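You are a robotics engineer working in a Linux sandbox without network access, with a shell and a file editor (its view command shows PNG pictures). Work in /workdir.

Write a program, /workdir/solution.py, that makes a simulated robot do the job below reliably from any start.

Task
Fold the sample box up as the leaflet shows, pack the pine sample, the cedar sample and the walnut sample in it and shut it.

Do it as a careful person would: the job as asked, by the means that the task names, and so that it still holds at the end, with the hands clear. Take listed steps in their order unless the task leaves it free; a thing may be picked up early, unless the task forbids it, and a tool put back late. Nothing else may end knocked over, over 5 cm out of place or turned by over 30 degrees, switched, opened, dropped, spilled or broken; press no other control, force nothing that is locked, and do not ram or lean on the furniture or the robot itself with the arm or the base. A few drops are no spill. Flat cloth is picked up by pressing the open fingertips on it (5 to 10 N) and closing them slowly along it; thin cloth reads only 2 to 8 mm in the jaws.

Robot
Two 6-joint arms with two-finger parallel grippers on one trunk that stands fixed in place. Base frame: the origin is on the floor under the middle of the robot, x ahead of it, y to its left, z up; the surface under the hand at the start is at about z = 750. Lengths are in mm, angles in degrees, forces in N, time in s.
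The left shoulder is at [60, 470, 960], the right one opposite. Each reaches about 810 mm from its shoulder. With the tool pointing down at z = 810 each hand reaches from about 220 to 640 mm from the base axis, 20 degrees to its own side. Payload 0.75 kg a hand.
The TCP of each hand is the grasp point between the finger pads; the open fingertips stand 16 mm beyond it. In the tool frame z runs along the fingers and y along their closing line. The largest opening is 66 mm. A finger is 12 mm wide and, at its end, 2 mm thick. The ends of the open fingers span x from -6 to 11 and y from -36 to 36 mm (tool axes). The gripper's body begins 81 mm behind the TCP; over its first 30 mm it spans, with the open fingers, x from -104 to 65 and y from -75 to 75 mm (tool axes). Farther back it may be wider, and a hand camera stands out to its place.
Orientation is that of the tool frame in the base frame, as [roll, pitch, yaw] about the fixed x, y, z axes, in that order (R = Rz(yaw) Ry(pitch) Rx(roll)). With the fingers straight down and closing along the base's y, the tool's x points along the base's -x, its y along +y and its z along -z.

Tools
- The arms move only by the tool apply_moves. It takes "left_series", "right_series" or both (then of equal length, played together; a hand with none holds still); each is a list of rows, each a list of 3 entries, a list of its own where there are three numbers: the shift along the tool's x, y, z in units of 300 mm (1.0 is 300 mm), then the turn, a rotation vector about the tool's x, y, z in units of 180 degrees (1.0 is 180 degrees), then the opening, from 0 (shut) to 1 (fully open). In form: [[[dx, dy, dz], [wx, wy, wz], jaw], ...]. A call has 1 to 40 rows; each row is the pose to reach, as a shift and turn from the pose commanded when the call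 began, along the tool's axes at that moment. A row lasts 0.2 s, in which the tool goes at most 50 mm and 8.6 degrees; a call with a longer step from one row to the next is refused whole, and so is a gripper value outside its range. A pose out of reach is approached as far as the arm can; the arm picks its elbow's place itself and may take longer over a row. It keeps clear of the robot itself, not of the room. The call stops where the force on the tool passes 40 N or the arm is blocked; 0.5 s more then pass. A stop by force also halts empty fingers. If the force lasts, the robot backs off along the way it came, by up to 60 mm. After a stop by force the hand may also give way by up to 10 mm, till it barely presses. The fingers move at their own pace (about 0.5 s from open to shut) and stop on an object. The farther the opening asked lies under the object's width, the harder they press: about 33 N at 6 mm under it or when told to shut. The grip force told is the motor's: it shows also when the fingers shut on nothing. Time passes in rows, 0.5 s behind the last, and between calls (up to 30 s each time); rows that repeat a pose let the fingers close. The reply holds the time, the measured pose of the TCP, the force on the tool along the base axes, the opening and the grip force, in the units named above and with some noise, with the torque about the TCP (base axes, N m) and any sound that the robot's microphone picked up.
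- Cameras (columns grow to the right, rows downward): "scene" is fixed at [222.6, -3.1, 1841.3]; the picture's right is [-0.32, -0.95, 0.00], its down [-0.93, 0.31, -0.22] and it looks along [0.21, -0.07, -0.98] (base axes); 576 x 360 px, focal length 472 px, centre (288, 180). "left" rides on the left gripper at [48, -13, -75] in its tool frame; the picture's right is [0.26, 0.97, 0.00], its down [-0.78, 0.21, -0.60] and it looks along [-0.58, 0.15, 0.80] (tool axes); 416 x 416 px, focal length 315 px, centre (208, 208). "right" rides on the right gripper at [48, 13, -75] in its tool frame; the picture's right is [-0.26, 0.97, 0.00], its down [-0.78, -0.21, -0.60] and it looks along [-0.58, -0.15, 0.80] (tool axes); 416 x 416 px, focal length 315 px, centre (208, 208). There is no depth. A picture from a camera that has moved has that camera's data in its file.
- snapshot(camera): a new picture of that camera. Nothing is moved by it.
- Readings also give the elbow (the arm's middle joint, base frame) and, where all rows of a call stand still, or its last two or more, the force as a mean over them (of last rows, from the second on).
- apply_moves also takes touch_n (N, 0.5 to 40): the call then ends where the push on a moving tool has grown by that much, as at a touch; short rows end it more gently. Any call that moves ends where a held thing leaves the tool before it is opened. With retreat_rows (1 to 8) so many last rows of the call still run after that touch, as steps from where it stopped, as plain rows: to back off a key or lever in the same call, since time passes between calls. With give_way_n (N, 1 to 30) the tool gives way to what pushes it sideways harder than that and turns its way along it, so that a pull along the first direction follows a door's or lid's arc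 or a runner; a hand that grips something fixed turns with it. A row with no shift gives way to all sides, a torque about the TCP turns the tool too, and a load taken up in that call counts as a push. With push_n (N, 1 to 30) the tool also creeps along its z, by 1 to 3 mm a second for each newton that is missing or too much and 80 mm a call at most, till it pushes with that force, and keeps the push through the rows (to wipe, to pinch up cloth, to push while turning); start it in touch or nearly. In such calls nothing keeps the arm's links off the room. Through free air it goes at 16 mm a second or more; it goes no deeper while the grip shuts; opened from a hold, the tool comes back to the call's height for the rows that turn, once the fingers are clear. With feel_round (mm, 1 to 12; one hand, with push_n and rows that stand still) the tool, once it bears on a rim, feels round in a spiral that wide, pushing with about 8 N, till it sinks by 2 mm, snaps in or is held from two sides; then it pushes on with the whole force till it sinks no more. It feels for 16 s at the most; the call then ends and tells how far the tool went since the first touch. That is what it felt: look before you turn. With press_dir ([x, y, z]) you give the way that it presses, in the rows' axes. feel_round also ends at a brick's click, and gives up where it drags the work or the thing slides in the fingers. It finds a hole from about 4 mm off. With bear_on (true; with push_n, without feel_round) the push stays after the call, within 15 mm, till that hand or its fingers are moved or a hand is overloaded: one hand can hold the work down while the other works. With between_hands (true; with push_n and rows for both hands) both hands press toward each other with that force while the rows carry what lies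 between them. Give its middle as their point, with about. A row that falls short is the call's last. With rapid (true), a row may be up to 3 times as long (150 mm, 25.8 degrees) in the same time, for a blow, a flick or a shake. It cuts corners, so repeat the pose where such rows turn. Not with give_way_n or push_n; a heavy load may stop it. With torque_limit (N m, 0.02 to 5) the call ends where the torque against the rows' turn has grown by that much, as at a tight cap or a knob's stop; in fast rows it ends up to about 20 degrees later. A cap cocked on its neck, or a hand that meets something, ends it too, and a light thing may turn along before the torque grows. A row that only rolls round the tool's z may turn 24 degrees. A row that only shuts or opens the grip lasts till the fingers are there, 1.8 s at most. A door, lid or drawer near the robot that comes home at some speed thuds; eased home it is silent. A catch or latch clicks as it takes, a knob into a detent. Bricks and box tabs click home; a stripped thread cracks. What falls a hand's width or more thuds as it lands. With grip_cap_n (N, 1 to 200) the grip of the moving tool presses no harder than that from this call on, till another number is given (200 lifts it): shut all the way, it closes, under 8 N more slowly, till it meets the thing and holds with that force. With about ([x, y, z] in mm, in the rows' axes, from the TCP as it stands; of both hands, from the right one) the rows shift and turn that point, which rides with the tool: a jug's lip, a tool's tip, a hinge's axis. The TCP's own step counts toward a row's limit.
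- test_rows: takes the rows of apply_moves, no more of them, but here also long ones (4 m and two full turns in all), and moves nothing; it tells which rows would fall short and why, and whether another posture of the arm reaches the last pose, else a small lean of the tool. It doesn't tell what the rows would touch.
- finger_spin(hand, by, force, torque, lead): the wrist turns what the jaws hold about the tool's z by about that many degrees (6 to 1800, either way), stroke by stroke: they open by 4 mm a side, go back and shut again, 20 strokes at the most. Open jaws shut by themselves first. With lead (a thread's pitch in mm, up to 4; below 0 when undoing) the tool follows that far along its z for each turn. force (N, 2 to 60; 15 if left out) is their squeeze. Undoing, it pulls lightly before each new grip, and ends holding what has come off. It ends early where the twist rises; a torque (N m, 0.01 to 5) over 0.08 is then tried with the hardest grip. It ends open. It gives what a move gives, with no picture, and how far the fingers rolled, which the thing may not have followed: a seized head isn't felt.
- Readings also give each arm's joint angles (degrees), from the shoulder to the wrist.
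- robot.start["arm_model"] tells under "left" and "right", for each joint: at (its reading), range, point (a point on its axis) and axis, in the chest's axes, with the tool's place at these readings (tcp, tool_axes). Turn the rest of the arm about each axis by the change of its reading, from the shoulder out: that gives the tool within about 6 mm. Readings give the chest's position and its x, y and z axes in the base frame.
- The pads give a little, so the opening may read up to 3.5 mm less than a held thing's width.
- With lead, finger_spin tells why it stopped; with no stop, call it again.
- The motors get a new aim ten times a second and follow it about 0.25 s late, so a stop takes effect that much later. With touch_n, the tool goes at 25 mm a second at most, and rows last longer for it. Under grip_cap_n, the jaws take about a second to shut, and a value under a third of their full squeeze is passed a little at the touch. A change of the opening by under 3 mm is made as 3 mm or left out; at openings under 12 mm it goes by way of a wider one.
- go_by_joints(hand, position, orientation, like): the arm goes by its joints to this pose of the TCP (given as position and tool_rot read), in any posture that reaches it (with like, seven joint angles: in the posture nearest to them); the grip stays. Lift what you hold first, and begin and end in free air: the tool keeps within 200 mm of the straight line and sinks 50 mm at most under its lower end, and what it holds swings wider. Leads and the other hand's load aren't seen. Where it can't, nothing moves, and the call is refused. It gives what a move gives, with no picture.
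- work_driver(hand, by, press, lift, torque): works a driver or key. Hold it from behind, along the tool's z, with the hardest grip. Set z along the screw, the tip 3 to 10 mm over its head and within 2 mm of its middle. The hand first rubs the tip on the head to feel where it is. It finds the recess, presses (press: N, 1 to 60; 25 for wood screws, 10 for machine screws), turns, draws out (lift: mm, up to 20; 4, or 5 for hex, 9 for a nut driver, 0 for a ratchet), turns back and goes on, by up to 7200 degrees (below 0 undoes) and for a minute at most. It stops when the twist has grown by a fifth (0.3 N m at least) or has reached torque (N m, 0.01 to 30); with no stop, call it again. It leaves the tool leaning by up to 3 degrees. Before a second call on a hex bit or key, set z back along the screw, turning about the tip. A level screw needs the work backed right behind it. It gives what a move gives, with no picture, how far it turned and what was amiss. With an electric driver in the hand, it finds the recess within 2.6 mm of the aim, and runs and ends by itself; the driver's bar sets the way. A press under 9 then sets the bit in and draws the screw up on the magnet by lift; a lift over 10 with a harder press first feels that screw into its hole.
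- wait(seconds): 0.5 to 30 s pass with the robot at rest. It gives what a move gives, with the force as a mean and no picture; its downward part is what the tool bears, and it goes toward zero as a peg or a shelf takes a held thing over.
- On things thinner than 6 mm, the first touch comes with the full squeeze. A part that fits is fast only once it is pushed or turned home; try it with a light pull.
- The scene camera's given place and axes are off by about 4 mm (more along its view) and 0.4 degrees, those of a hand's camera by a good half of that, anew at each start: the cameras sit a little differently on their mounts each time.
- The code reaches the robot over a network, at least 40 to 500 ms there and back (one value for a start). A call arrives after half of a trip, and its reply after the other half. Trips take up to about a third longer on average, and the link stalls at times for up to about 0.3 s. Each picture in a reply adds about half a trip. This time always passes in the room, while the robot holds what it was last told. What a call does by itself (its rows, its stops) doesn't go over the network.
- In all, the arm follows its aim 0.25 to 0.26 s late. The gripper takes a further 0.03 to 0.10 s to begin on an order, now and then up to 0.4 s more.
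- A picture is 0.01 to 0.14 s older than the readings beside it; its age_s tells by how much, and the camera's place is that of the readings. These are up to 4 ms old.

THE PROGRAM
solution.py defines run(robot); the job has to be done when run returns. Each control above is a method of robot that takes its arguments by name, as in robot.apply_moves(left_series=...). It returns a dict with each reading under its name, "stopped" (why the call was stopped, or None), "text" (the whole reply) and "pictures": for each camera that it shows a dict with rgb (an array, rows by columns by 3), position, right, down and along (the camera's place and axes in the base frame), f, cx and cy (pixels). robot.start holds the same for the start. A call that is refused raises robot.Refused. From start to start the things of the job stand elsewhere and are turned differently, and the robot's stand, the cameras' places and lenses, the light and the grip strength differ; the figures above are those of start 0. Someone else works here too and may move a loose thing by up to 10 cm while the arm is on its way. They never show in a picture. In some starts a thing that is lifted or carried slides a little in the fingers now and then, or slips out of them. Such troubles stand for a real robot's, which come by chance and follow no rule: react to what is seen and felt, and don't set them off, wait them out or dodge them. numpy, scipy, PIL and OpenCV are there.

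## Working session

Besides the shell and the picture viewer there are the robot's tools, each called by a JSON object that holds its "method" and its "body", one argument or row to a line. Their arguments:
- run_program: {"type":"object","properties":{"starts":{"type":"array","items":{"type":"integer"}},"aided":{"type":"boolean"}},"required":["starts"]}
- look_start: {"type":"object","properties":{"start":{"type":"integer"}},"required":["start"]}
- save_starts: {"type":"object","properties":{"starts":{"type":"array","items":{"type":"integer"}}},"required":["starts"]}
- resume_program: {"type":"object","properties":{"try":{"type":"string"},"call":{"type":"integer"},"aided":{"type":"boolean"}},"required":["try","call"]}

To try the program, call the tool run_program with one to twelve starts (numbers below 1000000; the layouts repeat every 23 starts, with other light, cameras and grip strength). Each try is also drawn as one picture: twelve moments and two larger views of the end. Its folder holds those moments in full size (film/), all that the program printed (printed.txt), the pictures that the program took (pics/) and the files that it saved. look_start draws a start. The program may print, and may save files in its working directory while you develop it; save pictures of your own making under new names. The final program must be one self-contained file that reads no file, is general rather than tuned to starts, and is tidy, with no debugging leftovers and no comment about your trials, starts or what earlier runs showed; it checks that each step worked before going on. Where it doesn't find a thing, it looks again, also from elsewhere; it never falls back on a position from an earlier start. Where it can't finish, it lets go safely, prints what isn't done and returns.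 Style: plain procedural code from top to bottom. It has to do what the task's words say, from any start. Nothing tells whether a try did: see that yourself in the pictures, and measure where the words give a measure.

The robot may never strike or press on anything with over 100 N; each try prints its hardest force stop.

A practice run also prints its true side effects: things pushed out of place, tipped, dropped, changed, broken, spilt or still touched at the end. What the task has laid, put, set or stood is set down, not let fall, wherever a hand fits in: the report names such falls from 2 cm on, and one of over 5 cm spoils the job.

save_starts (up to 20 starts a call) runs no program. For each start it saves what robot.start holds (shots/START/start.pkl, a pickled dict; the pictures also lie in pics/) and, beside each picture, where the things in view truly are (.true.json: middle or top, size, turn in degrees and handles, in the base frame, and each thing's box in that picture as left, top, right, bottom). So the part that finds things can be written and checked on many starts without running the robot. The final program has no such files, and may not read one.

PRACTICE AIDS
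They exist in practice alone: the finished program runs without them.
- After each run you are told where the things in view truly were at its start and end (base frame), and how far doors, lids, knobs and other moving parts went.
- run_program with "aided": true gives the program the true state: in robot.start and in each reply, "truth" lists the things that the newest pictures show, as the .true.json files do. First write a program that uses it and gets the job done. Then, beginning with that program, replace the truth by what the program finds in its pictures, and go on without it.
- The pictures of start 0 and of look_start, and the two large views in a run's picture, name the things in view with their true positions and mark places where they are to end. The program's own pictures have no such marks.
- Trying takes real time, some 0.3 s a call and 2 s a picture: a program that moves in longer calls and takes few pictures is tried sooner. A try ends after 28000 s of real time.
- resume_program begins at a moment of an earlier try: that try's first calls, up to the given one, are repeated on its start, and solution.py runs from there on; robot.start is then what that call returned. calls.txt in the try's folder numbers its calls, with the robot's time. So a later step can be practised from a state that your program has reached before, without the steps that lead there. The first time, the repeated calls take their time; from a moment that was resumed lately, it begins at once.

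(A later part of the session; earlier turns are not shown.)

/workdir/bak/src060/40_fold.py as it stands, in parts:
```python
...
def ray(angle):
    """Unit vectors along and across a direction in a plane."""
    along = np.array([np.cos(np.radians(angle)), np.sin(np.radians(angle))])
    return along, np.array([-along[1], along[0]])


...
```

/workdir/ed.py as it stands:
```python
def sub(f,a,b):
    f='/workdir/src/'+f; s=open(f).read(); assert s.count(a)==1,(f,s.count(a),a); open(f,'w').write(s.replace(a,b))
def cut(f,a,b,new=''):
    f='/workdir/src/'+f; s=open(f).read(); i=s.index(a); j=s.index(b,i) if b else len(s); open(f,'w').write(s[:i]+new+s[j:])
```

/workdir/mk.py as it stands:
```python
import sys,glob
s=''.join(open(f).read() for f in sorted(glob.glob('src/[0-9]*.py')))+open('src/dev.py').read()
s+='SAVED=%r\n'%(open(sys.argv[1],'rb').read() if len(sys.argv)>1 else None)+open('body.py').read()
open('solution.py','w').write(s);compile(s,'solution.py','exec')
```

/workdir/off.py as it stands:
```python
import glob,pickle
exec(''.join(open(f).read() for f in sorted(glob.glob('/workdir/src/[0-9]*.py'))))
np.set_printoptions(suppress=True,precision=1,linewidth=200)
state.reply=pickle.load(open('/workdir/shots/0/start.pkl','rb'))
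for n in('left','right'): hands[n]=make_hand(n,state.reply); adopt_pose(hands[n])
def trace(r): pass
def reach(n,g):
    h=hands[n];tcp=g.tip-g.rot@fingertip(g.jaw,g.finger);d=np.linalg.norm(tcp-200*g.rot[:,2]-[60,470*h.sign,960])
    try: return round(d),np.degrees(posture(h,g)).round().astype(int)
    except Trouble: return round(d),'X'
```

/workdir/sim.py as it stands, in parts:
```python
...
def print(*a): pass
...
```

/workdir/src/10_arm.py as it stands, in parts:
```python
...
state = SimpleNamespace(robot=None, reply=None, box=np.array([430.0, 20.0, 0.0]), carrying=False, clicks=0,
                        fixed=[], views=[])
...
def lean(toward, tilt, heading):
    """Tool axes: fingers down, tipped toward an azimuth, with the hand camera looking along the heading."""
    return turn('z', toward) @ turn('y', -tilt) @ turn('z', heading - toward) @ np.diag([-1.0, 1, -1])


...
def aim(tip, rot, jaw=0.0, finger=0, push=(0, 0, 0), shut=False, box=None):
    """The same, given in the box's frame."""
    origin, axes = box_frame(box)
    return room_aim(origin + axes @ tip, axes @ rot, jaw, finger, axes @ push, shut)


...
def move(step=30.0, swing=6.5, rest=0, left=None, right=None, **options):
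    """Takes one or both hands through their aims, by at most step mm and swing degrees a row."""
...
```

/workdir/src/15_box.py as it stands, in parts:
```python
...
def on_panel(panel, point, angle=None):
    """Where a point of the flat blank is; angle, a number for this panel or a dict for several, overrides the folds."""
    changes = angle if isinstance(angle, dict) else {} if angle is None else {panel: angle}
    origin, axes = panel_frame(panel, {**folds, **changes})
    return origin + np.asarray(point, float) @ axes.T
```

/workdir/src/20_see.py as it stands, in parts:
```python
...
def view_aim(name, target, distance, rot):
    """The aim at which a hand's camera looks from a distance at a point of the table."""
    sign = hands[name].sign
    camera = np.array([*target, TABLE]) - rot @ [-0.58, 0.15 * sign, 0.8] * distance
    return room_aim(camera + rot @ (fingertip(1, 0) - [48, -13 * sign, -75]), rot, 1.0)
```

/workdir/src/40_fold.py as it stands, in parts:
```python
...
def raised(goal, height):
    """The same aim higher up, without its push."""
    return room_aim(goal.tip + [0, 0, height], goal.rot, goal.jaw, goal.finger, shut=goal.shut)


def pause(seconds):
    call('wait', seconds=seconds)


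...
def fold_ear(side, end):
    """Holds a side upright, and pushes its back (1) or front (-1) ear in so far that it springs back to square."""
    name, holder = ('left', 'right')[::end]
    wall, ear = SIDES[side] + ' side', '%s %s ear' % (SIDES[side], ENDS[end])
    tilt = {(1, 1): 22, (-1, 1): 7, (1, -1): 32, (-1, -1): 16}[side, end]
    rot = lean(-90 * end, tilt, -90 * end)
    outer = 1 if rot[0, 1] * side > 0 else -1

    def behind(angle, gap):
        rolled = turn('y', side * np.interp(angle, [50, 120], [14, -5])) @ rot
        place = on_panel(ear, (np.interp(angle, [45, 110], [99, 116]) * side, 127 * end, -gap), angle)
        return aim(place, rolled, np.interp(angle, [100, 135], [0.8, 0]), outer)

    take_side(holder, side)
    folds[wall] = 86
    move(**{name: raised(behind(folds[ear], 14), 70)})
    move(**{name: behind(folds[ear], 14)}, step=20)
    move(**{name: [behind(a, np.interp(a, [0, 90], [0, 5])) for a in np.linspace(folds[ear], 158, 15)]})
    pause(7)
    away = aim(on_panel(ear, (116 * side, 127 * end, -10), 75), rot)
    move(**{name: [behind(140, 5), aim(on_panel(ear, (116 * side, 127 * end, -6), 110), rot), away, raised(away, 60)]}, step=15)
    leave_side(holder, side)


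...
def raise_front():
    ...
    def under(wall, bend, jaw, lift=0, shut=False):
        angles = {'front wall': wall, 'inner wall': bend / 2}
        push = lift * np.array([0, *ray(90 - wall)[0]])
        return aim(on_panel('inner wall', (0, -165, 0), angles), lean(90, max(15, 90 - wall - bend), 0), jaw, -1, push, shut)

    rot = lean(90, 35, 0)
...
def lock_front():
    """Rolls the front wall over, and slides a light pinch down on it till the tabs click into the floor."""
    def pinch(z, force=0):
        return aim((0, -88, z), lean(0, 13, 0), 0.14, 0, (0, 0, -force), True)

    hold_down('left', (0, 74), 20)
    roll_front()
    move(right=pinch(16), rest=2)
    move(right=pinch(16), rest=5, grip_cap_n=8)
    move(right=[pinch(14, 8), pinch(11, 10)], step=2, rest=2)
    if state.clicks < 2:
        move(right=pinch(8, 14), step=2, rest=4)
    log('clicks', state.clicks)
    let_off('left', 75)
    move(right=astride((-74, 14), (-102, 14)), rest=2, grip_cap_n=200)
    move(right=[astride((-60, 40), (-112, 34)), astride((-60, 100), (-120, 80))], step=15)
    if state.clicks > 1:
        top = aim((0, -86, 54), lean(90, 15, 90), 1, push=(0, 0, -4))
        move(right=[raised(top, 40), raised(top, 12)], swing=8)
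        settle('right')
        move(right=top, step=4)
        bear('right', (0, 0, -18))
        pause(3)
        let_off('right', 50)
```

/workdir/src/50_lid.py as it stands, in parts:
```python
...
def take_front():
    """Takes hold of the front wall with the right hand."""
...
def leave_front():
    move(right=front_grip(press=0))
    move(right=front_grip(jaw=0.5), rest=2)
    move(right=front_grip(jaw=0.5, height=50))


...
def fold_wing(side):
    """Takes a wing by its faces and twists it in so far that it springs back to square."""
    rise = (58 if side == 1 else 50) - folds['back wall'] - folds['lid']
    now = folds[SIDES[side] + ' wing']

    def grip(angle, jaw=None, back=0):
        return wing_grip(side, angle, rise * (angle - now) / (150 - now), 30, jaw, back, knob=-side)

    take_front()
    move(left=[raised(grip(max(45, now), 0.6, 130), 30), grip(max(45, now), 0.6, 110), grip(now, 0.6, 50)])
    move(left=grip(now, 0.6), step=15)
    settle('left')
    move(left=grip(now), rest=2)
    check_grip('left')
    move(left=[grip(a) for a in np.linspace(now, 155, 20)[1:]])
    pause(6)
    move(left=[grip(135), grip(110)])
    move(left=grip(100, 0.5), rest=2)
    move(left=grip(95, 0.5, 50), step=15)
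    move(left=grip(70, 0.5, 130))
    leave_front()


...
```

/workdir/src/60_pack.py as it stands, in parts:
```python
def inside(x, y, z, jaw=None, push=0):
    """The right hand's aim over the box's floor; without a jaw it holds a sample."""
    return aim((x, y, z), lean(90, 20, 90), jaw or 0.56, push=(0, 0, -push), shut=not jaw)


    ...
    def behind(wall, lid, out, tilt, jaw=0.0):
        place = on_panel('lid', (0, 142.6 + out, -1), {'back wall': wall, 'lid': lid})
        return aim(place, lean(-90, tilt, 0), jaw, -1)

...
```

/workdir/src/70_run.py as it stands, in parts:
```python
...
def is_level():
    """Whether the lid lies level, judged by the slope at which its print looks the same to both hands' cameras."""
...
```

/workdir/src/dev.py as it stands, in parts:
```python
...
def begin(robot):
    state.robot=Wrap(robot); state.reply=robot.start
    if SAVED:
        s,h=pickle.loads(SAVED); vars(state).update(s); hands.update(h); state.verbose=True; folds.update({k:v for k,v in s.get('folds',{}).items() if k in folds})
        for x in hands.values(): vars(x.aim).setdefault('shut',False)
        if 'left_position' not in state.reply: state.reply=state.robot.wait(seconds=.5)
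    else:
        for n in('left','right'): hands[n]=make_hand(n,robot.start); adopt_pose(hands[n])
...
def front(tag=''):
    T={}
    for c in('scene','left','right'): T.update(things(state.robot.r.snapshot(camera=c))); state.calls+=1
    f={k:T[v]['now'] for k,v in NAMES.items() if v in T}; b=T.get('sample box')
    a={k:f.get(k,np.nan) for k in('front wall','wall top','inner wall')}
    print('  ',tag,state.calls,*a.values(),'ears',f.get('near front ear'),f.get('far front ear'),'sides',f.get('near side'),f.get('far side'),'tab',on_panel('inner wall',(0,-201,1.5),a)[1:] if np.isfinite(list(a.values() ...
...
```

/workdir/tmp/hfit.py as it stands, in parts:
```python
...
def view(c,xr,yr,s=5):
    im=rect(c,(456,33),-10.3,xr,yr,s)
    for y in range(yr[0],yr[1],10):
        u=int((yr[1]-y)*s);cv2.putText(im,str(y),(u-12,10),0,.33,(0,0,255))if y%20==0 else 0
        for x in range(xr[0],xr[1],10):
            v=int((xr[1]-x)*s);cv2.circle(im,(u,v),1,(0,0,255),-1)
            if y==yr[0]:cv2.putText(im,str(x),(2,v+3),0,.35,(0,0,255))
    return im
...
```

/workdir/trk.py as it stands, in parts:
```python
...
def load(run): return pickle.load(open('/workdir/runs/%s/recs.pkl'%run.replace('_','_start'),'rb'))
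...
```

{"method": "resume_program", "body": {
  "try": "074_start204",
  "call": 385,
  "aided": true
}}

```text
start 204: the program ran to its end; ended at 742 s after 15 calls; force stops 0; side effects: none; picture: runs/075_start204/film.png
truly, at the start (base frame, mm): sample box middle [392.0, 29.0, 751.0], turned 5.0 degrees; pine sample middle [394.0, -252.0, 763.0], turned -98.0 degrees; sample box inside top [391.0, 30.0, 753.0], turned 5.0 degrees; cedar sample middle [494.0, -246.0, 763.0], turned -91.0 degrees; walnut sample middle [588.0, -267.0, 763.0], turned -116.0 degrees; sample box left side middle [280.0, 18.0, 751.0], turned to 0.0 degrees (shut 90.0, open 0.0); sample box inner wall middle [408.0, -145.0, 751.0], turned to -0.0 degrees (shut 90.0, open 0.0); sample box left back ear middle [269.0, 134.0, 751.0], turned to 0.0 degrees (shut 90.0, open 0.0); sample box wall top middle [405.0, -117.0, 751.0], turned to -0.0 degrees (shut 90.0, open 0.0); sample box back wall middle [381.0, 145.0, 751.0], turned to -0.0 degrees (shut 90.0, open 0.0); sample box left front ear middle [291.0, -99.0, 751.0], turned to -0.0 degrees (shut 90.0, open 0.0); sample box front wall middle [402.0, -88.0, 751.0], turned to -0.0 degrees (shut 90.0, open 0.0); sample box left lid wing middle [269.0, 251.0, 751.0], turned to 0.0 degrees (shut 90.0, open 0.0); sample box right side middle [503.0, 39.0, 751.0], turned to 0.0 degrees (shut 90.0, open 0.0); sample box lid middle [371.0, 257.0, 751.0], turned to 0.0 degrees (shut 90.0, open 0.0); sample box right back ear middle [492.0, 155.0, 751.0], turned to 0.0 degrees (shut 90.0, open 0.0)
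truly, at the end (base frame, mm): sample box middle [404.0, 40.0, 751.0], turned 1.0 degrees; pine sample middle [456.0, 43.0, 766.0], turned -87.0 degrees; sample box inside top [404.0, 42.0, 753.0], turned 1.0 degrees; cedar sample middle [356.0, 39.0, 766.0], turned -90.0 degrees; walnut sample middle [406.0, 41.0, 766.0], turned -90.0 degrees; sample box lid flap middle [405.0, -32.0, 897.0], turned to -4.6 degrees (shut 90.0, open 0.0); sample box wall top middle [405.0, -48.0, 803.0], turned to 80.7 degrees (shut 90.0, open 0.0); sample box front wall middle [405.0, -52.0, 777.0], turned to 89.5 degrees (shut 90.0, open 0.0); sample box inner wall middle [405.0, -45.0, 778.0], turned to 98.4 degrees (shut 90.0, open 0.0); sample box left front ear middle [348.0, -49.0, 777.0], turned to 89.6 degrees (shut 90.0, open 0.0); sample box lid middle [403.0, 61.0, 844.0], turned to 67.1 degrees (shut 90.0, open 0.0); sample box right lid wing middle [486.0, 50.0, 828.0], turned to 88.0 degrees (shut 90.0, open 0.0); sample box left lid wing middle [321.0, 47.0, 828.0], turned to 88.2 degrees (shut 90.0, open 0.0); sample box right side middle [490.0, 41.0, 777.0], turned to 90.0 degrees (shut 90.0, open 0.0); sample box left side middle [317.0, 39.0, 777.0], turned to 89.9 degrees (shut 90.0, open 0.0); sample box right back ear middle [460.0, 130.0, 777.0], turned to 89.3 degrees (shut 90.0, open 0.0)
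truly, parts that move: sample box left side turns from 90 (shut) to 0 (open) degrees: 0 at the start, 0 to 161.2 on the way, 89.9 at the end; sample box inner wall turns from 90 (shut) to 0 (open) degrees: -0 at the start, -0 to 110.2 on the way, 98.4 at the end; sample box left back ear turns from 90 (shut) to 0 (open) degrees: 0 at the start, -78.9 to 156.1 on the way, 89.3 at the end; sample box wall top turns from 90 (shut) to 0 (open) degrees: -0 at the start, -0 to 96.4 on the way, 80.7 at the end; sample box back wall turns from 90 (shut) to 0 (open) degrees: -0 at the start, -0.3 to 90.5 on the way, 84.4 at the end; sample box left front ear turns from 90 (shut) to 0 (open) degrees: -0 at the start, -78.9 to 150 on the way, 89.6 at the end; sample box front wall turns from 90 (shut) to 0 (open) degrees: -0 at the start, -0.1 to 90.7 on the way, 89.5 at the end; sample box left lid wing turns from 90 (shut) to 0 (open) degrees: 0 at the start, 0 to 150 on the way, 88.2 at the end
FAILED 400 ['job', 'look'] AttributeError("'types.SimpleNamespace' object has no attribute 'in_step'")
```

```bash
cd /workdir
sed -i "s/for x in hands.values(): vars(x.aim).setdefault('shut',False)/for x in hands.values(): vars(x.aim).setdefault('shut',False); vars(x).setdefault('in_step',False)/" src/dev.py
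cat > fin.py <<'E'
import glob,re
s=''.join(open(f).read() for f in sorted(glob.glob('src/[0-9]*.py')))
s=''.join(l for l in s.splitlines(True) if not re.match(r'\s*(log|trace|record)\(',l) and '# dev' not in l)
compile(s,'solution.py','exec'); open('solution.py','w').write(s)
for i,l in enumerate(s.split('\n'),1):
    if len(l)>124: print('long',i,len(l))
for n in re.findall(r'^def (\w+)',s,re.M)+re.findall(r'^([A-Z_]+) =',s,re.M):
    if len(re.findall(r'\b%s\b'%n,s))<2: print('unused',n)
print(s.count('\n'),'lines')
E
python3 fin.py; python3 -m pyflakes solution.py 2>&1 | head; grep -n "scale\b" solution.py
```

```text
long 402 146
long 595 125
long 1069 128
long 1091 125
long 1102 132
long 1288 127
unused run
1571 lines
python3.13: No module named pyflakes
489:        change = least_squares(misses, np.zeros(6), loss='cauchy', f_scale=reach / 4, x_scale=[3] * 3 + [0.01] * 3).x
508:    x = least_squares(misses, np.zeros(27), loss='soft_l1', f_scale=3).x
509:    x = least_squares(misses, x, loss='cauchy', f_scale=2).x
737:        x = least_squares(misses, x, loss='cauchy', f_scale=reach / 3, diff_step=1e-4, max_nfev=8).x
839:                              loss='cauchy', f_scale=2).x
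1288:                scale=np.linalg.norm(along), wood='pine' if label[1] - label[0] < 0.18 else 'cedar' if hole > 29 else 'walnut',
```

```bash
cd /workdir && awk 'length>120 && $0 !~ /^ *(log|record)\(/ {print FILENAME":"FNR": "$0}' src/[0-9]*.py
```

```text
src/10_arm.py:270:         if np.linalg.norm(shifts, axis=1).max() > 49 or np.degrees((turns[:-1].inv() * turns[1:]).magnitude()).max() > 8.5:
src/20_see.py:28:     ((125.1, 195), (125.1, 292)), ((125.5, 292), (83, 309)), ((76.9, 316.7), (65.9, 358.7)), ((66, 358.5), (0, 358.5))]))
src/20_see.py:43:         hand=hand, q=read_joints(hand), width=state.reply[name + '_width'], place=(np.array(picture['position']) - tcp) @ rot, axes=rot.T @ u @ v,
src/25_track.py:76:     view.card = np.float32(np.clip((view.red - np.percentile(view.red[view.clear > 0], 15) - 0.18) / 0.1, -1, 1) * view.free)
src/30_cal.py:47:             move(**{name: view_aim(name, target, distance, lean(toward * sign, tilt, heading * sign))}, step=40, swing=8)
src/40_fold.py:77:         return (at if angle < 85 else over)(*place, ray(max(150, 90 + angle))[0] * np.interp(angle, [125, 150], [3, 10]),
src/40_fold.py:156:     move(**{name: [behind(140, 5), aim(on_panel(ear, (116 * side, 127 * end, -6), 110), rot), away, raised(away, 60)]}, step=15)
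src/40_fold.py:178:         return aim(on_panel('inner wall', (0, -165, 0), angles), lean(90, max(15, 90 - wall - bend), 0), jaw, -1, push, shut)
src/40_fold.py:189:     move(right=[under(70, 40, 1), aim((0, -135, 75), lean(90, 15, 0), 1, -1), aim((0, -135, 125), lean(90, 15, 0), 1, -1)], step=15)
src/55_find.py:33:                 scale=np.linalg.norm(along), wood='pine' if label[1] - label[0] < 0.18 else 'cedar' if hole > 29 else 'walnut',
src/60_pack.py:63:     move(right=[inside(slot, y, 38, 0.7), inside(slot * 0.9, y - 4, 48, 0.85), inside(slot * 0.9, -10, 100, 0.85)], step=15)
```

```bash
cd /workdir && cat > tmp/e.py <<'E'
from ed import *
sub('10_arm.py','''        if np.linalg.norm(shifts, axis=1).max() > 49 or np.degrees((turns[:-1].inv() * turns[1:]).magnitude()).max() > 8.5:
''','''        swings = np.degrees((turns[:-1].inv() * turns[1:]).magnitude())
        if np.linalg.norm(shifts, axis=1).max() > 49 or swings.max() > 8.5:
''')
sub('20_see.py','''((76.9, 316.7), (65.9, 358.7)), ((66, 358.5), (0, 358.5))]))''','''((76.9, 316.7), (65.9, 358.7)),
    ((66, 358.5), (0, 358.5))]))''')
sub('20_see.py','''width=state.reply[name + '_width'], place=(np.array(picture['position']) - tcp) @ rot, axes=rot.T @ u @ v,
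''','''width=state.reply[name + '_width'],
        place=(np.array(picture['position']) - tcp) @ rot, axes=rot.T @ u @ v,
''')
sub('25_track.py','''    view.card = np.float32(np.clip((view.red - np.percentile(view.red[view.clear > 0], 15) - 0.18) / 0.1, -1, 1) * view.free)
''','''    table = np.percentile(view.red[view.clear > 0], 15)
    view.card = np.float32(np.clip((view.red - table - 0.18) / 0.1, -1, 1) * view.free)
''')
sub('30_cal.py','''            move(**{name: view_aim(name, target, distance, lean(toward * sign, tilt, heading * sign))}, step=40, swing=8)
''','''            rot = lean(toward * sign, tilt, heading * sign)
            move(**{name: view_aim(name, target, distance, rot)}, step=40, swing=8)
''')
sub('40_fold.py','''        return (at if angle < 85 else over)(*place, ray(max(150, 90 + angle))[0] * np.interp(angle, [125, 150], [3, 10]),
                  np.interp(angle, [50, 110], [1, 0.55]))
''','''        push = ray(max(150, 90 + angle))[0] * np.interp(angle, [125, 150], [3, 10])
        return (at if angle < 85 else over)(*place, push, np.interp(angle, [50, 110], [1, 0.55]))
''')
sub('40_fold.py','''    away = aim(on_panel(ear, (116 * side, 127 * end, -10), 75), rot)
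    move(**{name: [behind(140, 5), aim(on_panel(ear, (116 * side, 127 * end, -6), 110), rot), away, raised(away, 60)]}, step=15)
''','''    away = [aim(on_panel(ear, (116 * side, 127 * end, -gap), angle), rot) for angle, gap in ((110, 6), (75, 10))]
    move(**{name: [behind(140, 5), *away, raised(away[-1], 60)]}, step=15)
''')
sub('40_fold.py','''        angles = {'front wall': wall, 'inner wall': bend / 2}
        push = lift * np.array([0, *ray(90 - wall)[0]])
        return aim(on_panel('inner wall', (0, -165, 0), angles), lean(90, max(15, 90 - wall - bend), 0), jaw, -1, push, shut)
''','''        place = on_panel('inner wall', (0, -165, 0), {'front wall': wall, 'inner wall': bend / 2})
        push = lift * np.array([0, *ray(90 - wall)[0]])
        return aim(place, lean(90, max(15, 90 - wall - bend), 0), jaw, -1, push, shut)
''')
sub('40_fold.py','''    move(right=[under(70, 40, 1), aim((0, -135, 75), lean(90, 15, 0), 1, -1), aim((0, -135, 125), lean(90, 15, 0), 1, -1)], step=15)
''','''    move(right=[under(70, 40, 1)] + [aim((0, -135, z), lean(90, 15, 0), 1, -1) for z in (75, 125)], step=15)
''')
sub('55_find.py','''                scale=np.linalg.norm(along), wood=''','''                scale=np.linalg.norm(along),  # dev
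                wood=''')
sub('60_pack.py','''    move(right=[inside(slot, y, 38, 0.7), inside(slot * 0.9, y - 4, 48, 0.85), inside(slot * 0.9, -10, 100, 0.85)], step=15)
''','''    move(right=[inside(slot, y, 38, 0.7), inside(slot * 0.9, y - 4, 48, 0.85), inside(slot * 0.9, -10, 100, 0.85)],
         step=15)
''')
E
python3 tmp/e.py; python3 fin.py; cp -r src bak/src076; cat > body.py <<'E'
def job():
    run_all(state.robot)
E
```

```text
unused run
1577 lines
```

{"method": "run_program", "body": {
  "starts": [300,301,302]
}}

```text
start 300: the program ran to its end; ended at 877 s after 439 calls; force stops 0; side effects: none; picture: runs/076_start300/film.png
truly, at the start (base frame, mm): sample box middle [441.0, 37.0, 751.0], turned -10.0 degrees; pine sample middle [374.0, -253.0, 763.0], turned -72.0 degrees; sample box inside top [442.0, 39.0, 753.0], turned -10.0 degrees; cedar sample middle [467.0, -335.0, 763.0], turned -108.0 degrees; walnut sample middle [547.0, -300.0, 763.0], turned -84.0 degrees; sample box left side middle [331.0, 56.0, 751.0], turned to 0.0 degrees (shut 90.0, open 0.0); sample box left front ear middle [311.0, -60.0, 751.0], turned to -0.0 degrees (shut 90.0, open 0.0); sample box inner wall middle [411.0, -135.0, 751.0], turned to 0.0 degrees (shut 90.0, open 0.0); sample box left back ear middle [351.0, 171.0, 751.0], turned to 0.0 degrees (shut 90.0, open 0.0); sample box wall top middle [416.0, -107.0, 751.0], turned to -0.0 degrees (shut 90.0, open 0.0); sample box front wall middle [421.0, -79.0, 751.0], turned to -0.0 degrees (shut 90.0, open 0.0); sample box back wall middle [462.0, 153.0, 751.0], turned to -0.0 degrees (shut 90.0, open 0.0); sample box right front ear middle [532.0, -98.0, 751.0], turned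 to -0.0 degrees (shut 90.0, open 0.0); sample box left lid wing middle [381.0, 284.0, 751.0], turned to 0.0 degrees (shut 90.0, open 0.0); sample box right side middle [552.0, 18.0, 751.0], turned to 0.0 degrees (shut 90.0, open 0.0); sample box lid middle [481.0, 263.0, 751.0], turned to 0.0 degrees (shut 90.0, open 0.0)
truly, at the end (base frame, mm): sample box wall top middle [401.0, -44.0, 803.0], turned to 88.4 degrees (shut 90.0, open 0.0); sample box front wall middle [401.0, -47.0, 777.0], turned to 89.5 degrees (shut 90.0, open 0.0); sample box lid flap middle [401.0, -36.0, 782.0], turned to 86.0 degrees (shut 90.0, open 0.0); sample box inner wall middle [401.0, -40.0, 778.0], turned to 92.0 degrees (shut 90.0, open 0.0); sample box lid middle [400.0, 52.0, 803.0], turned to 92.4 degrees (shut 90.0, open 0.0); sample box left lid wing middle [317.0, 48.0, 783.0], turned to 88.2 degrees (shut 90.0, open 0.0); sample box right side middle [487.0, 46.0, 777.0], turned to 89.9 degrees (shut 90.0, open 0.0); sample box left side middle [313.0, 44.0, 777.0], turned to 89.9 degrees (shut 90.0, open 0.0); sample box back wall middle [399.0, 138.0, 777.0], turned to 87.5 degrees (shut 90.0, open 0.0); leaflet middle [734.0, -6.0, 883.0], turned -88.0 degrees
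truly, parts that move: sample box left side turns from 90 (shut) to 0 (open) degrees: 0 at the start, 0 to 161 on the way, 89.9 at the end; sample box left front ear turns from 90 (shut) to 0 (open) degrees: -0 at the start, -78.7 to 153.9 on the way, 89.6 at the end; sample box inner wall turns from 90 (shut) to 0 (open) degrees: 0 at the start, 0 to 109.7 on the way, 92 at the end; sample box left back ear turns from 90 (shut) to 0 (open) degrees: 0 at the start, -78.6 to 158.2 on the way, 89.5 at the end; sample box wall top turns from 90 (shut) to 0 (open) degrees: -0 at the start, -0 to 96.2 on the way, 88.4 at the end; sample box front wall turns from 90 (shut) to 0 (open) degrees: -0 at the start, -0.1 to 90.7 on the way, 89.5 at the end; sample box back wall turns from 90 (shut) to 0 (open) degrees: -0 at the start, -0.7 to 90.6 on the way, 87.5 at the end; sample box right front ear turns from 90 (shut) to 0 (open) degrees: -0 at the start, -78.8 to 156.8 on the way, 89.6 at the end
folding the near wing: the left hand fell short of a pose
The box is folded, packed and shut.

start 301: the program ran to its end; ended at 846 s after 422 calls; force stops 0; side effects: none; picture: runs/076_start301/film.png
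truly, at the start (base frame, mm): sample box middle [467.0, 12.0, 751.0], turned 13.0 degrees; pine sample middle [369.0, -282.0, 763.0], turned -70.0 degrees; sample box inside top [466.0, 13.0, 753.0], turned 13.0 degrees; cedar sample middle [476.0, -330.0, 763.0], turned -95.0 degrees; walnut sample middle [563.0, -276.0, 763.0], turned -79.0 degrees; sample box left back ear middle [331.0, 100.0, 751.0], turned to 0.0 degrees (shut 90.0, open 0.0); sample box left side middle [357.0, -14.0, 751.0], turned to 0.0 degrees (shut 90.0, open 0.0); sample box back wall middle [440.0, 126.0, 751.0], turned to -0.0 degrees (shut 90.0, open 0.0); sample box left lid wing middle [314.0, 215.0, 751.0], turned to 0.0 degrees (shut 90.0, open 0.0); sample box left front ear middle [384.0, -128.0, 751.0], turned to -0.0 degrees (shut 90.0, open 0.0); sample box lid middle [414.0, 235.0, 751.0], turned to 0.0 degrees (shut 90.0, open 0.0); sample box front wall middle [493.0, -102.0, 751.0], turned to -0.0 degrees (shut 90.0, open 0.0); sample box right back ear middle [549.0, 151.0, 751.0], turned to 0.0 degrees (shut 90.0, open 0.0); sample box right side middle [576.0, 37.0, 751.0], turned to 0.0 degrees (shut 90.0, open 0.0); sample box wall top middle [500.0, -131.0, 751.0], turned to -0.0 degrees (shut 90.0, open 0.0); sample box right lid wing middle [513.0, 261.0, 751.0], turned to 0.0 degrees (shut 90.0, open 0.0)
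truly, at the end (base frame, mm): sample box wall top middle [401.0, -40.0, 803.0], turned to 80.1 degrees (shut 90.0, open 0.0); sample box lid flap middle [401.0, -32.0, 784.0], turned to 86.5 degrees (shut 90.0, open 0.0); sample box front wall middle [401.0, -44.0, 777.0], turned to 89.6 degrees (shut 90.0, open 0.0); sample box inner wall middle [401.0, -37.0, 779.0], turned to 100.2 degrees (shut 90.0, open 0.0); sample box lid middle [401.0, 55.0, 804.0], turned to 91.8 degrees (shut 90.0, open 0.0); sample box right lid wing middle [483.0, 53.0, 784.0], turned to 88.6 degrees (shut 90.0, open 0.0); sample box left lid wing middle [318.0, 51.0, 784.0], turned to 88.6 degrees (shut 90.0, open 0.0); sample box right side middle [487.0, 49.0, 777.0], turned to 90.0 degrees (shut 90.0, open 0.0); sample box left side middle [314.0, 47.0, 777.0], turned to 90.0 degrees (shut 90.0, open 0.0); sample box back wall middle [400.0, 141.0, 777.0], turned to 87.4 degrees (shut 90.0, open 0.0); leaflet middle [755.0, 35.0, 883.0], turned -94.0 degrees
truly, parts that move: sample box left back ear turns from 90 (shut) to 0 (open) degrees: 0 at the start, -77.3 to 158.9 on the way, 89.5 at the end; sample box left side turns from 90 (shut) to 0 (open) degrees: 0 at the start, 0 to 160.6 on the way, 90 at the end; sample box back wall turns from 90 (shut) to 0 (open) degrees: -0 at the start, -2 to 90.6 on the way, 87.4 at the end; sample box left lid wing turns from 90 (shut) to 0 (open) degrees: 0 at the start, 0 to 151.6 on the way, 88.6 at the end; sample box left front ear turns from 90 (shut) to 0 (open) degrees: -0 at the start, -77.4 to 149.7 on the way, 89.6 at the end; sample box lid turns from 90 (shut) to 0 (open) degrees: 0 at the start, -1.1 to 91.8 on the way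, 91.8 at the end; sample box front wall turns from 90 (shut) to 0 (open) degrees: -0 at the start, -0.1 to 90.6 on the way, 89.6 at the end; sample box right back ear turns from 90 (shut) to 0 (open) degrees: 0 at the start, -78.4 to 157.2 on the way, 89.5 at the end
packing the cedar sample: the cedar sample is not where it should be
The box is folded, packed and shut.

start 302: the program ran to its end; ended at 823 s after 397 calls; force stops 0; side effects: none; picture: runs/076_start302/film.png
truly, at the start (base frame, mm): sample box middle [401.0, 5.0, 751.0], turned -13.0 degrees; pine sample middle [365.0, -332.0, 763.0], turned -92.0 degrees; sample box inside top [402.0, 7.0, 753.0], turned -13.0 degrees; cedar sample middle [447.0, -291.0, 763.0], turned -92.0 degrees; walnut sample middle [576.0, -228.0, 763.0], turned -76.0 degrees; sample box left side middle [292.0, 29.0, 751.0], turned to 0.0 degrees (shut 90.0, open 0.0); sample box left back ear middle [318.0, 143.0, 751.0], turned to 0.0 degrees (shut 90.0, open 0.0); sample box back wall middle [427.0, 119.0, 751.0], turned to -0.0 degrees (shut 90.0, open 0.0); sample box left front ear middle [266.0, -85.0, 751.0], turned to -0.0 degrees (shut 90.0, open 0.0); sample box front wall middle [376.0, -110.0, 751.0], turned to -0.0 degrees (shut 90.0, open 0.0); sample box right side middle [511.0, -20.0, 751.0], turned to 0.0 degrees (shut 90.0, open 0.0); sample box wall top middle [369.0, -138.0, 751.0], turned to -0.0 degrees (shut 90.0, open 0.0); sample box inner wall middle [363.0, -165.0, 751.0], turned to 0.0 degrees (shut 90.0, open 0.0); sample box right back ear middle [536.0, 94.0, 751.0], turned to 0.0 degrees (shut 90.0, open 0.0); sample box left lid wing middle [353.0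, 254.0, 751.0], turned to 0.0 degrees (shut 90.0, open 0.0); sample box lid middle [452.0, 229.0, 751.0], turned to 0.0 degrees (shut 90.0, open 0.0)
truly, at the end (base frame, mm): sample box wall top middle [401.0, -45.0, 803.0], turned to 86.1 degrees (shut 90.0, open 0.0); sample box front wall middle [401.0, -48.0, 777.0], turned to 89.5 degrees (shut 90.0, open 0.0); sample box lid flap middle [401.0, -37.0, 781.0], turned to 85.7 degrees (shut 90.0, open 0.0); sample box inner wall middle [401.0, -42.0, 778.0], turned to 94.3 degrees (shut 90.0, open 0.0); sample box lid middle [401.0, 51.0, 802.0], turned to 92.6 degrees (shut 90.0, open 0.0); sample box right side middle [487.0, 44.0, 777.0], turned to 90.0 degrees (shut 90.0, open 0.0); sample box left lid wing middle [318.0, 47.0, 782.0], turned to 88.0 degrees (shut 90.0, open 0.0); sample box left side middle [314.0, 43.0, 777.0], turned to 90.0 degrees (shut 90.0, open 0.0); sample box back wall middle [401.0, 136.0, 777.0], turned to 87.5 degrees (shut 90.0, open 0.0)
truly, parts that move: sample box left side turns from 90 (shut) to 0 (open) degrees: 0 at the start, 0 to 161.3 on the way, 90 at the end; sample box left back ear turns from 90 (shut) to 0 (open) degrees: 0 at the start, -78.9 to 162.1 on the way, 89.5 at the end; sample box back wall turns from 90 (shut) to 0 (open) degrees: -0 at the start, -1.1 to 90.6 on the way, 87.5 at the end; sample box left front ear turns from 90 (shut) to 0 (open) degrees: -0 at the start, -78.9 to 150.7 on the way, 89.6 at the end; sample box front wall turns from 90 (shut) to 0 (open) degrees: -0 at the start, -0.1 to 91 on the way, 89.5 at the end; sample box right side turns from 90 (shut) to 0 (open) degrees: 0 at the start, 0 to 160.9 on the way, 90 at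 the end; sample box wall top turns from 90 (shut) to 0 (open) degrees: -0 at the start, -0 to 97 on the way, 86.1 at the end; sample box inner wall turns from 90 (shut) to 0 (open) degrees: 0 at the start, 0 to 110.8 on the way, 94.3 at the end
The box is folded, packed and shut.
```

View /workdir/runs/076_start301/film.png

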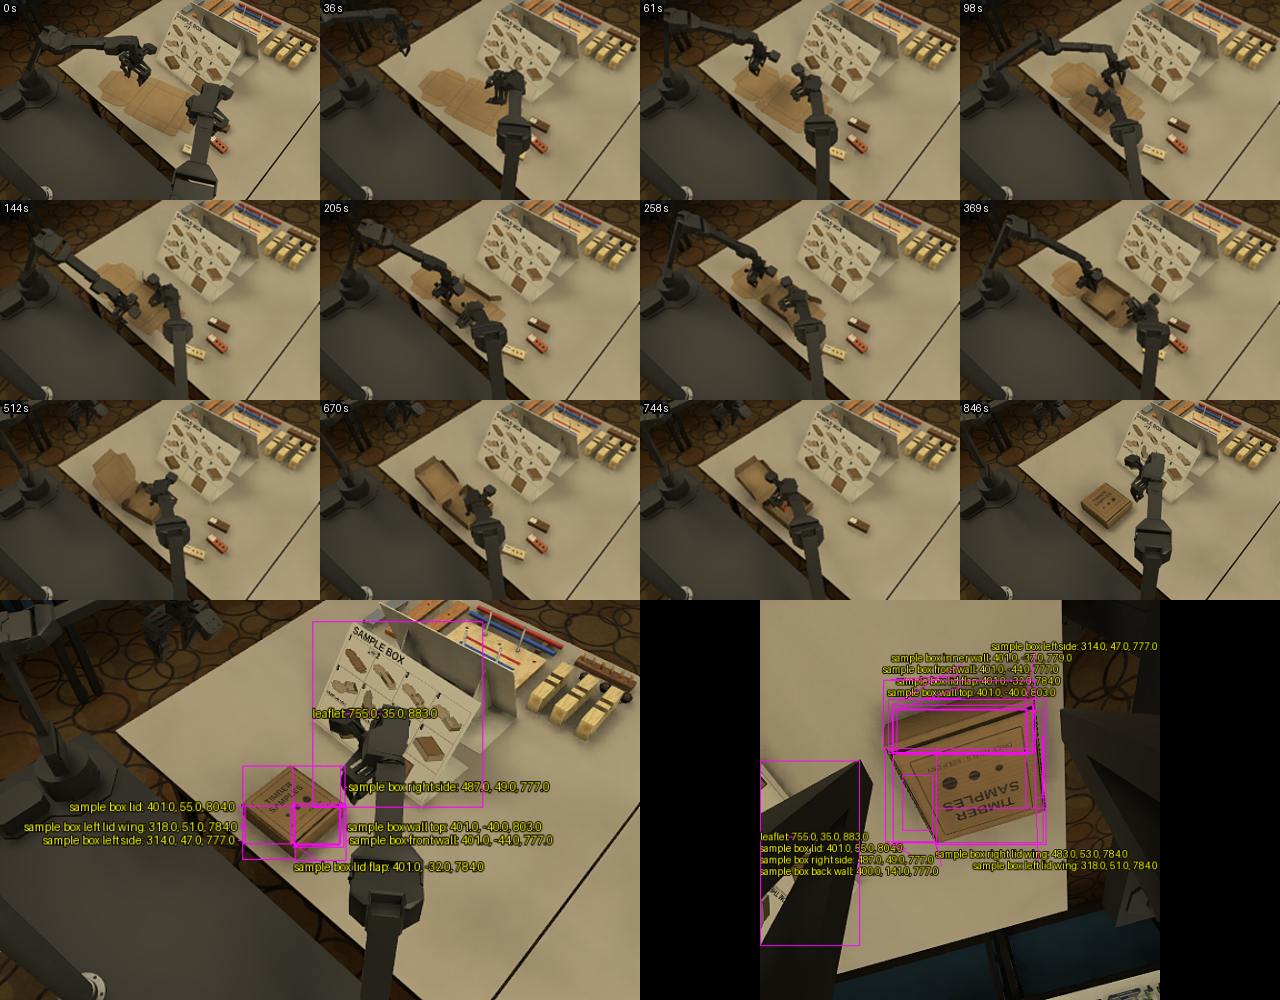

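```bash
cd /workdir; ls runs/076_start301 runs/076_start301/film; ls runs/076_start301/pics | tail -30; head -5 runs/076_start301/calls.txt; grep -c . runs/076_start301/calls.txt
```

```text
runs/076_start301:
calls.txt
film
film.png
pics
printed.txt
solution.py

runs/076_start301/film:
00_0s.png
01_36s.png
02_61s.png
03_98s.png
04_144s.png
05_205s.png
06_258s.png
07_369s.png
08_512s.png
09_670s.png
10_744s.png
11_846s.png
402_right.json
402_right.png
406_left.json
406_left.png
407_right.json
407_right.png
413_right.json
413_right.png
418_right.json
418_right.png
421_right.json
421_right.png
429_left.json
429_left.png
430_right.json
430_right.png
436_right.json
436_right.png
441_right.json
441_right.png
443_right.json
443_right.png
455_left.json
455_left.png
456_right.json
456_right.png
474_left.json
474_left.png
475_right.json
475_right.png
1 2.2 s go_by_joints
2 3.5 s go_by_joints
3 5.8 s apply_moves
4 6.0 s snapshot
5 7.8 s apply_moves
422
```

```bash
cd /workdir && for s in 300 301 302; do awk '{t=$2; if($4=="wait") printf "%s:%s(%.0f) ",$1,$2,t-p; p=t} END{print ""}' runs/076_start$s/calls.txt; done; grep -n "lock_front\|clicks" runs/074_start204/log.txt runs/074_start203/log.txt runs/074_start200/log.txt| cut -c1-260
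```

```text
61:107.5(8) 80:153.9(8) 98:192.5(8) 118:232.3(8) 134:268.4(8) 150:305.2(8) 173:353.6(6) 200:408.0(4) 214:441.3(6) 246:507.1(7) 265:549.1(7) 304:640.9(7) 326:689.4(7) 433:869.2(9) 
69:122.0(8) 88:169.4(8) 102:205.1(8) 118:241.8(8) 143:292.2(8) 163:332.9(8) 186:382.6(6) 214:439.9(4) 229:474.6(6) 260:539.3(7) 283:594.7(7) 303:642.8(7) 416:837.9(9) 
61:112.3(8) 80:160.1(8) 94:196.2(8) 110:233.5(8) 128:272.9(8) 144:311.1(8) 167:361.4(6) 195:418.4(4) 209:452.9(6) 239:517.2(7) 262:572.9(7) 282:621.4(7) 390:811.0(9) 
runs/074_start204/log.txt:170:#195 372s lock_front | l* [-3 77 5] e[-0.6 1.4 -0.3] F[3 -3 15] 16 w0.0/18 | r [0 -88 17] e[0.4 -0.4 1.1] F[10 14 -3] 18 w8.4/18
runs/074_start204/log.txt:171:#196 373s lock_front | l* [-3 77 5] e[-0.6 1.4 -0.2] F[3 -2 16] 16 w0.0/18 | r [0 -88 17] e[0.2 -0.3 1.1] F[-2 -1 0] 2 w8.7/8
runs/074_start204/log.txt:172:#197 375s lock_front | l* [-3 77 4] e[-0.7 1.4 -0.4] F[2 -2 16] 16 w0.0/18 | r [1 -88 11] e[0.9 -0.2 -0.1] F[-1 -2 11] 12 w9.0/9 heard: click, click
runs/074_start204/log.txt:173:clicks 2
runs/074_start204/log.txt:175:#199 379s lock_front | r [-1 -76 13] e[-1.3 -1.7 -0.7] F[5 7 -5] 10 w27.8/0
runs/074_start204/log.txt:176:#200 380s lock_front | r [1 -62 98] e[0.7 -2.2 -2. ] F[11 11 -3] 16 w62.9/0
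runs/074_start203/log.txt:207:#239 500s lock_front | l* [-1 77 6] e[0.3 1.4 0. ] F[1 -1 19] 19 w0.0/16 | r [-2 -88 13] e[-2.5 0.5 -3. ] F[9 16 -5] 19 w8.4/21
runs/074_start203/log.txt:208:#240 502s lock_front | l* [-1 77 6] e[0.3 1.4 0. ] F[0 1 21] 21 w0.0/16 | r [-3 -88 13] e[-2.8 0.2 -2.6] F[-4 -7 -4] 8 w8.7/10
runs/074_start203/log.txt:209:#241 505s lock_front | l* [-1 78 6] e[0.4 1.5 -0.1] F[0 0 20] 20 w0.0/15 | r [-3 -87 10] e[-2.5 0.6 -0.9] F[-5 -8 14] 17 w9.0/9 heard: click, click
runs/074_start203/log.txt:210:clicks 2
runs/074_start203/log.txt:212:#243 509s lock_front | r [0 -76 8] e[-0.2 -1.7 -5.9] F[0 -1 -3] 3 w27.9/0
runs/074_start203/log.txt:213:#244 511s lock_front | r [0 -64 95] e[-0.4 -3.5 -5.2] F[10 12 -3] 16 w60.6/0
runs/074_start200/log.txt:190:#219 428s lock_front | l* [-5 78 2] e[-0.2 1.2 -0.7] F[2 -2 17] 17 w0.0/22 | r [-1 -86 18] e[-0.7 1.8 2. ] F[10 16 0] 19 w8.2/29
runs/074_start200/log.txt:191:#220 430s lock_front | l* [-5 78 2] e[-0.3 1.2 -0.7] F[2 -2 18] 18 w0.0/22 | r [-1 -86 18] e[-0.7 1.9 2.1] F[9 14 0] 17 w8.7/10
runs/074_start200/log.txt:192:#221 432s lock_front | l* [-5 77 2] e[-0.3 1.1 -0.7] F[2 -2 17] 17 w0.0/22 | r [-3 -86 9] e[-2.6 1.9 -2. ] F[-2 -1 10] 10 w9.2/8 heard: click, click
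runs/074_start200/log.txt:193:clicks 2
runs/074_start200/log.txt:195:#223 435s lock_front | r [-1 -74 13] e[-1.1 -0.5 -1. ] F[-1 -1 -6] 6 w28.3/0
runs/074_start200/log.txt:196:#224 437s lock_front | r [1 -61 98] e[0.6 -1.4 -1.9] F[12 13 -3] 18 w63.3/0
```

```bash
cd /workdir && cat > tmp/w.py <<'E'
exec(open('trk.py').read())
import sys
for run in sys.argv[1].split(','):
    print(run,[(''.join(w[0] for w in r['step'].split()),r['folds'].get('wall top')) for r in load(run) if r['tag']=='look' and r['folds'].get('wall top',0)>50])
E
python3 tmp/w.py 073_202,074_200,074_201,074_203,074_204,072_100,072_101,072_102,072_103
```

```text
073_202 [('ltfw', 80.4), ('ltfw', 92.3), ('ltfw', 92.5), ('rtl', 91.5), ('ftfw', 90.4), ('ftfw', 89.3), ('ftnw', 88.4), ('ftnw', 87.6), ('ftnw', 86.6), ('ftf', 85.9), ('ftf', 85.4), ('ptps', 85.2), ('ptps', 85.2), ('ptps', 85.2), ('ptcs', 85.2), ('ptws', 85.2), ('stl', 91.4)]
074_200 [('ltfw', 80.2), ('rtl', 80.2), ('ftfw', 80.2), ('ftfw', 79.8), ('ftnw', 79.8), ('ftf', 79.7), ('ptps', 79.7), ('ptps', 79.7), ('ptcs', 79.7), ('ptws', 79.7), ('stl', 86.5)]
074_201 [('ltfw', 79.7), ('rtl', 79.9), ('ftfw', 79.7), ('ftfw', 79.8), ('ftnw', 79.6), ('ftf', 79.5), ('ptps', 79.5), ('ptps', 79.5), ('ptcs', 79.5), ('ptws', 79.5), ('stl', 84.0)]
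074_203 [('ltfw', 79.9), ('rtl', 79.9), ('ftfw', 79.7), ('ftfw', 79.8), ('ftnw', 79.8), ('ftf', 79.8), ('ptps', 79.6), ('ptps', 79.6), ('ptcs', 79.6), ('ptcs', 79.6), ('ptws', 79.6), ('stl', 83.5)]
074_204 [('ltfw', 79.9), ('rtl', 79.7), ('ftfw', 79.7), ('ftfw', 79.8), ('ftnw', 79.9), ('ftf', 80.0), ('ptps', 80.0), ('ptps', 80.0), ('ptcs', 80.0), ('ptws', 80.0), ('stl', 84.8)]
072_100 []
072_101 []
072_102 []
072_103 []
```

```bash
cd /workdir && cat > tmp/e.py <<'E'
from ed import *
sub('40_fold.py','''        top = aim((0, -86, 54), lean(90, 15, 90), 1, push=(0, 0, -4))
''','''        top = aim((0, -84, 54), lean(0, 15, 90), push=(0, 0, -4))
''')
sub('40_fold.py','''        pause(3)
''','''        pause(6)
''')
E
python3 tmp/e.py; cat > body.py <<'E'
def job():
    state.clicks=0
    real=pause
    def p(s):
        front('pressed'); real(s); front('held')
    globals()['pause']=p
    lock_front()
    front('after')
    globals()['pause']=real
    take_front(); leave_front(); front('pinched')
    take_front(); leave_front(); front('pinched')
E
python3 mk.py runs/074_start204/state_185.pkl; grep -n "^== " runs/074_start204/log.txt | cut -c1-100 | sed -n 8,12p
```

```text
127:== 147 ftnfe 0.92 411,79,2  nfe=90
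140:== 163 ftffe 0.92 411,82,1  ffe=95
160:== 185 rtfw 0.89 412,83,2  fw=48 iw=8(16)
178:== 204 ltfw 0.84 413,85,2  fs=88 ffe=102(90) nfe=102(90) fw=81(90) iw=67(90)
195:== 224 rtl 0.91 413,85,3  ns=90 ffe=90 nfe=90 fw=90 iw=90 bw=41 l=17
```

{"method": "resume_program", "body": {
  "try": "074_start204",
  "call": 185,
  "aided": true
}}

```text
start 204: the program ran to its end; ended at 419 s after 56 calls; force stops 0; side effects: none; picture: runs/077_start204/film.png
truly, at the start (base frame, mm): sample box middle [392.0, 29.0, 751.0], turned 5.0 degrees; pine sample middle [394.0, -252.0, 763.0], turned -98.0 degrees; sample box inside top [391.0, 30.0, 753.0], turned 5.0 degrees; cedar sample middle [494.0, -246.0, 763.0], turned -91.0 degrees; walnut sample middle [588.0, -267.0, 763.0], turned -116.0 degrees; sample box left side middle [280.0, 18.0, 751.0], turned to 0.0 degrees (shut 90.0, open 0.0); sample box inner wall middle [408.0, -145.0, 751.0], turned to -0.0 degrees (shut 90.0, open 0.0); sample box left back ear middle [269.0, 134.0, 751.0], turned to 0.0 degrees (shut 90.0, open 0.0); sample box wall top middle [405.0, -117.0, 751.0], turned to -0.0 degrees (shut 90.0, open 0.0); sample box back wall middle [381.0, 145.0, 751.0], turned to -0.0 degrees (shut 90.0, open 0.0); sample box left front ear middle [291.0, -99.0, 751.0], turned to -0.0 degrees (shut 90.0, open 0.0); sample box front wall middle [402.0, -88.0, 751.0], turned to -0.0 degrees (shut 90.0, open 0.0); sample box left lid wing middle [269.0, 251.0, 751.0], turned to 0.0 degrees (shut 90.0, open 0.0); sample box right side middle [503.0, 39.0, 751.0], turned to 0.0 degrees (shut 90.0, open 0.0); sample box lid middle [371.0, 257.0, 751.0], turned to 0.0 degrees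 (shut 90.0, open 0.0); sample box right back ear middle [492.0, 155.0, 751.0], turned to 0.0 degrees (shut 90.0, open 0.0)
truly, at the end (base frame, mm): sample box middle [417.0, 82.0, 752.0], turned 2.0 degrees; pine sample middle [394.0, -252.0, 763.0], turned -98.0 degrees; sample box inside top [417.0, 84.0, 753.0], turned 2.0 degrees; cedar sample middle [494.0, -246.0, 763.0], turned -91.0 degrees; walnut sample middle [588.0, -267.0, 763.0], turned -116.0 degrees; sample box wall top middle [421.0, -6.0, 803.0], turned to 86.2 degrees (shut 90.0, open 0.0); sample box inner wall middle [421.0, -2.0, 778.0], turned to 93.0 degrees (shut 90.0, open 0.0); sample box front wall middle [421.0, -9.0, 777.0], turned to 89.4 degrees (shut 90.0, open 0.0); sample box left front ear middle [363.0, -8.0, 777.0], turned to 89.6 degrees (shut 90.0, open 0.0); sample box left back ear middle [355.0, 167.0, 777.0], turned to 92.0 degrees (shut 90.0, open 0.0); sample box right back ear middle [471.0, 172.0, 777.0], turned to 91.8 degrees (shut 90.0, open 0.0); sample box back wall middle [412.0, 200.0, 752.0], turned to -0.0 degrees (shut 90.0, open 0.0); sample box right side middle [503.0, 86.0, 777.0], turned to 90.1 degrees (shut 90.0, open 0.0); sample box left side middle [330.0, 79.0, 777.0], turned to 89.1 degrees (shut 90.0, open 0.0); sample box lid middle [408.0, 312.0, 751.0], turned to 0.0 degrees (shut 90.0, open 0.0); sample box left lid wing middle [306.0, 311.0, 752.0], turned to 0.3 degrees (shut 90.0, open 0.0)
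truly, parts that move: sample box left side turns from 90 (shut) to 0 (open) degrees: 0 at the start, 0 to 161.2 on the way, 89.1 at the end; sample box inner wall turns from 90 (shut) to 0 (open) degrees: -0 at the start, -0 to 108 on the way, 93 at the end; sample box left back ear turns from 90 (shut) to 0 (open) degrees: 0 at the start, -78.9 to 156.1 on the way, 92 at the end; sample box wall top turns from 90 (shut) to 0 (open) degrees: -0 at the start, -0 to 96.9 on the way, 86.2 at the end; sample box back wall turns from 90 (shut) to 0 (open) degrees: -0 at the start, -0.7 to 2.9 on the way, -0 at the end; sample box left front ear turns from 90 (shut) to 0 (open) degrees: -0 at the start, -78.9 to 150 on the way, 89.6 at the end; sample box front wall turns from 90 (shut) to 0 (open) degrees: -0 at the start, -0.1 to 90.6 on the way, 89.4 at the end; sample box left lid wing turns from 90 (shut) to 0 (open) degrees: 0 at the start, 0 to 0.3 on the way, 0.3 at the end
#197 374s lock_front | l* [-4 78 4] e[-0.4 1.4 -0.6] F[2 -3 16] 16 w0.0/18 | r [0 -87 11] e[0.2 0.6 0.4] F[0 0 12] 12 w9.0/8 heard: click, click
   pressed 207 89.5 86.3 92.8 ears 89.6 None sides 89.0 90.1 tab [-83.8   1.6] moved [-0.8  1.8  0.2]
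   held 211 89.5 87.6 91.6 ears None None sides 89.1 90.1 tab [-83.9   1.5] moved [-0.8  1.8  0.2]
   after 215 89.4 87.6 91.6 ears 89.6 None sides 89.1 90.1 tab [-83.9   1.5] moved [-0.8  1.8  0.2]
   pinched 228 89.4 86.8 92.4 ears 89.6 None sides 89.1 90.1 tab [-83.9   1.6] moved [0.2 2.8 0.2]
   pinched 241 89.4 86.2 93.0 ears 89.6 None sides 89.1 90.1 tab [-83.9   1.6] moved [-1.8 -0.2  0.2]
```

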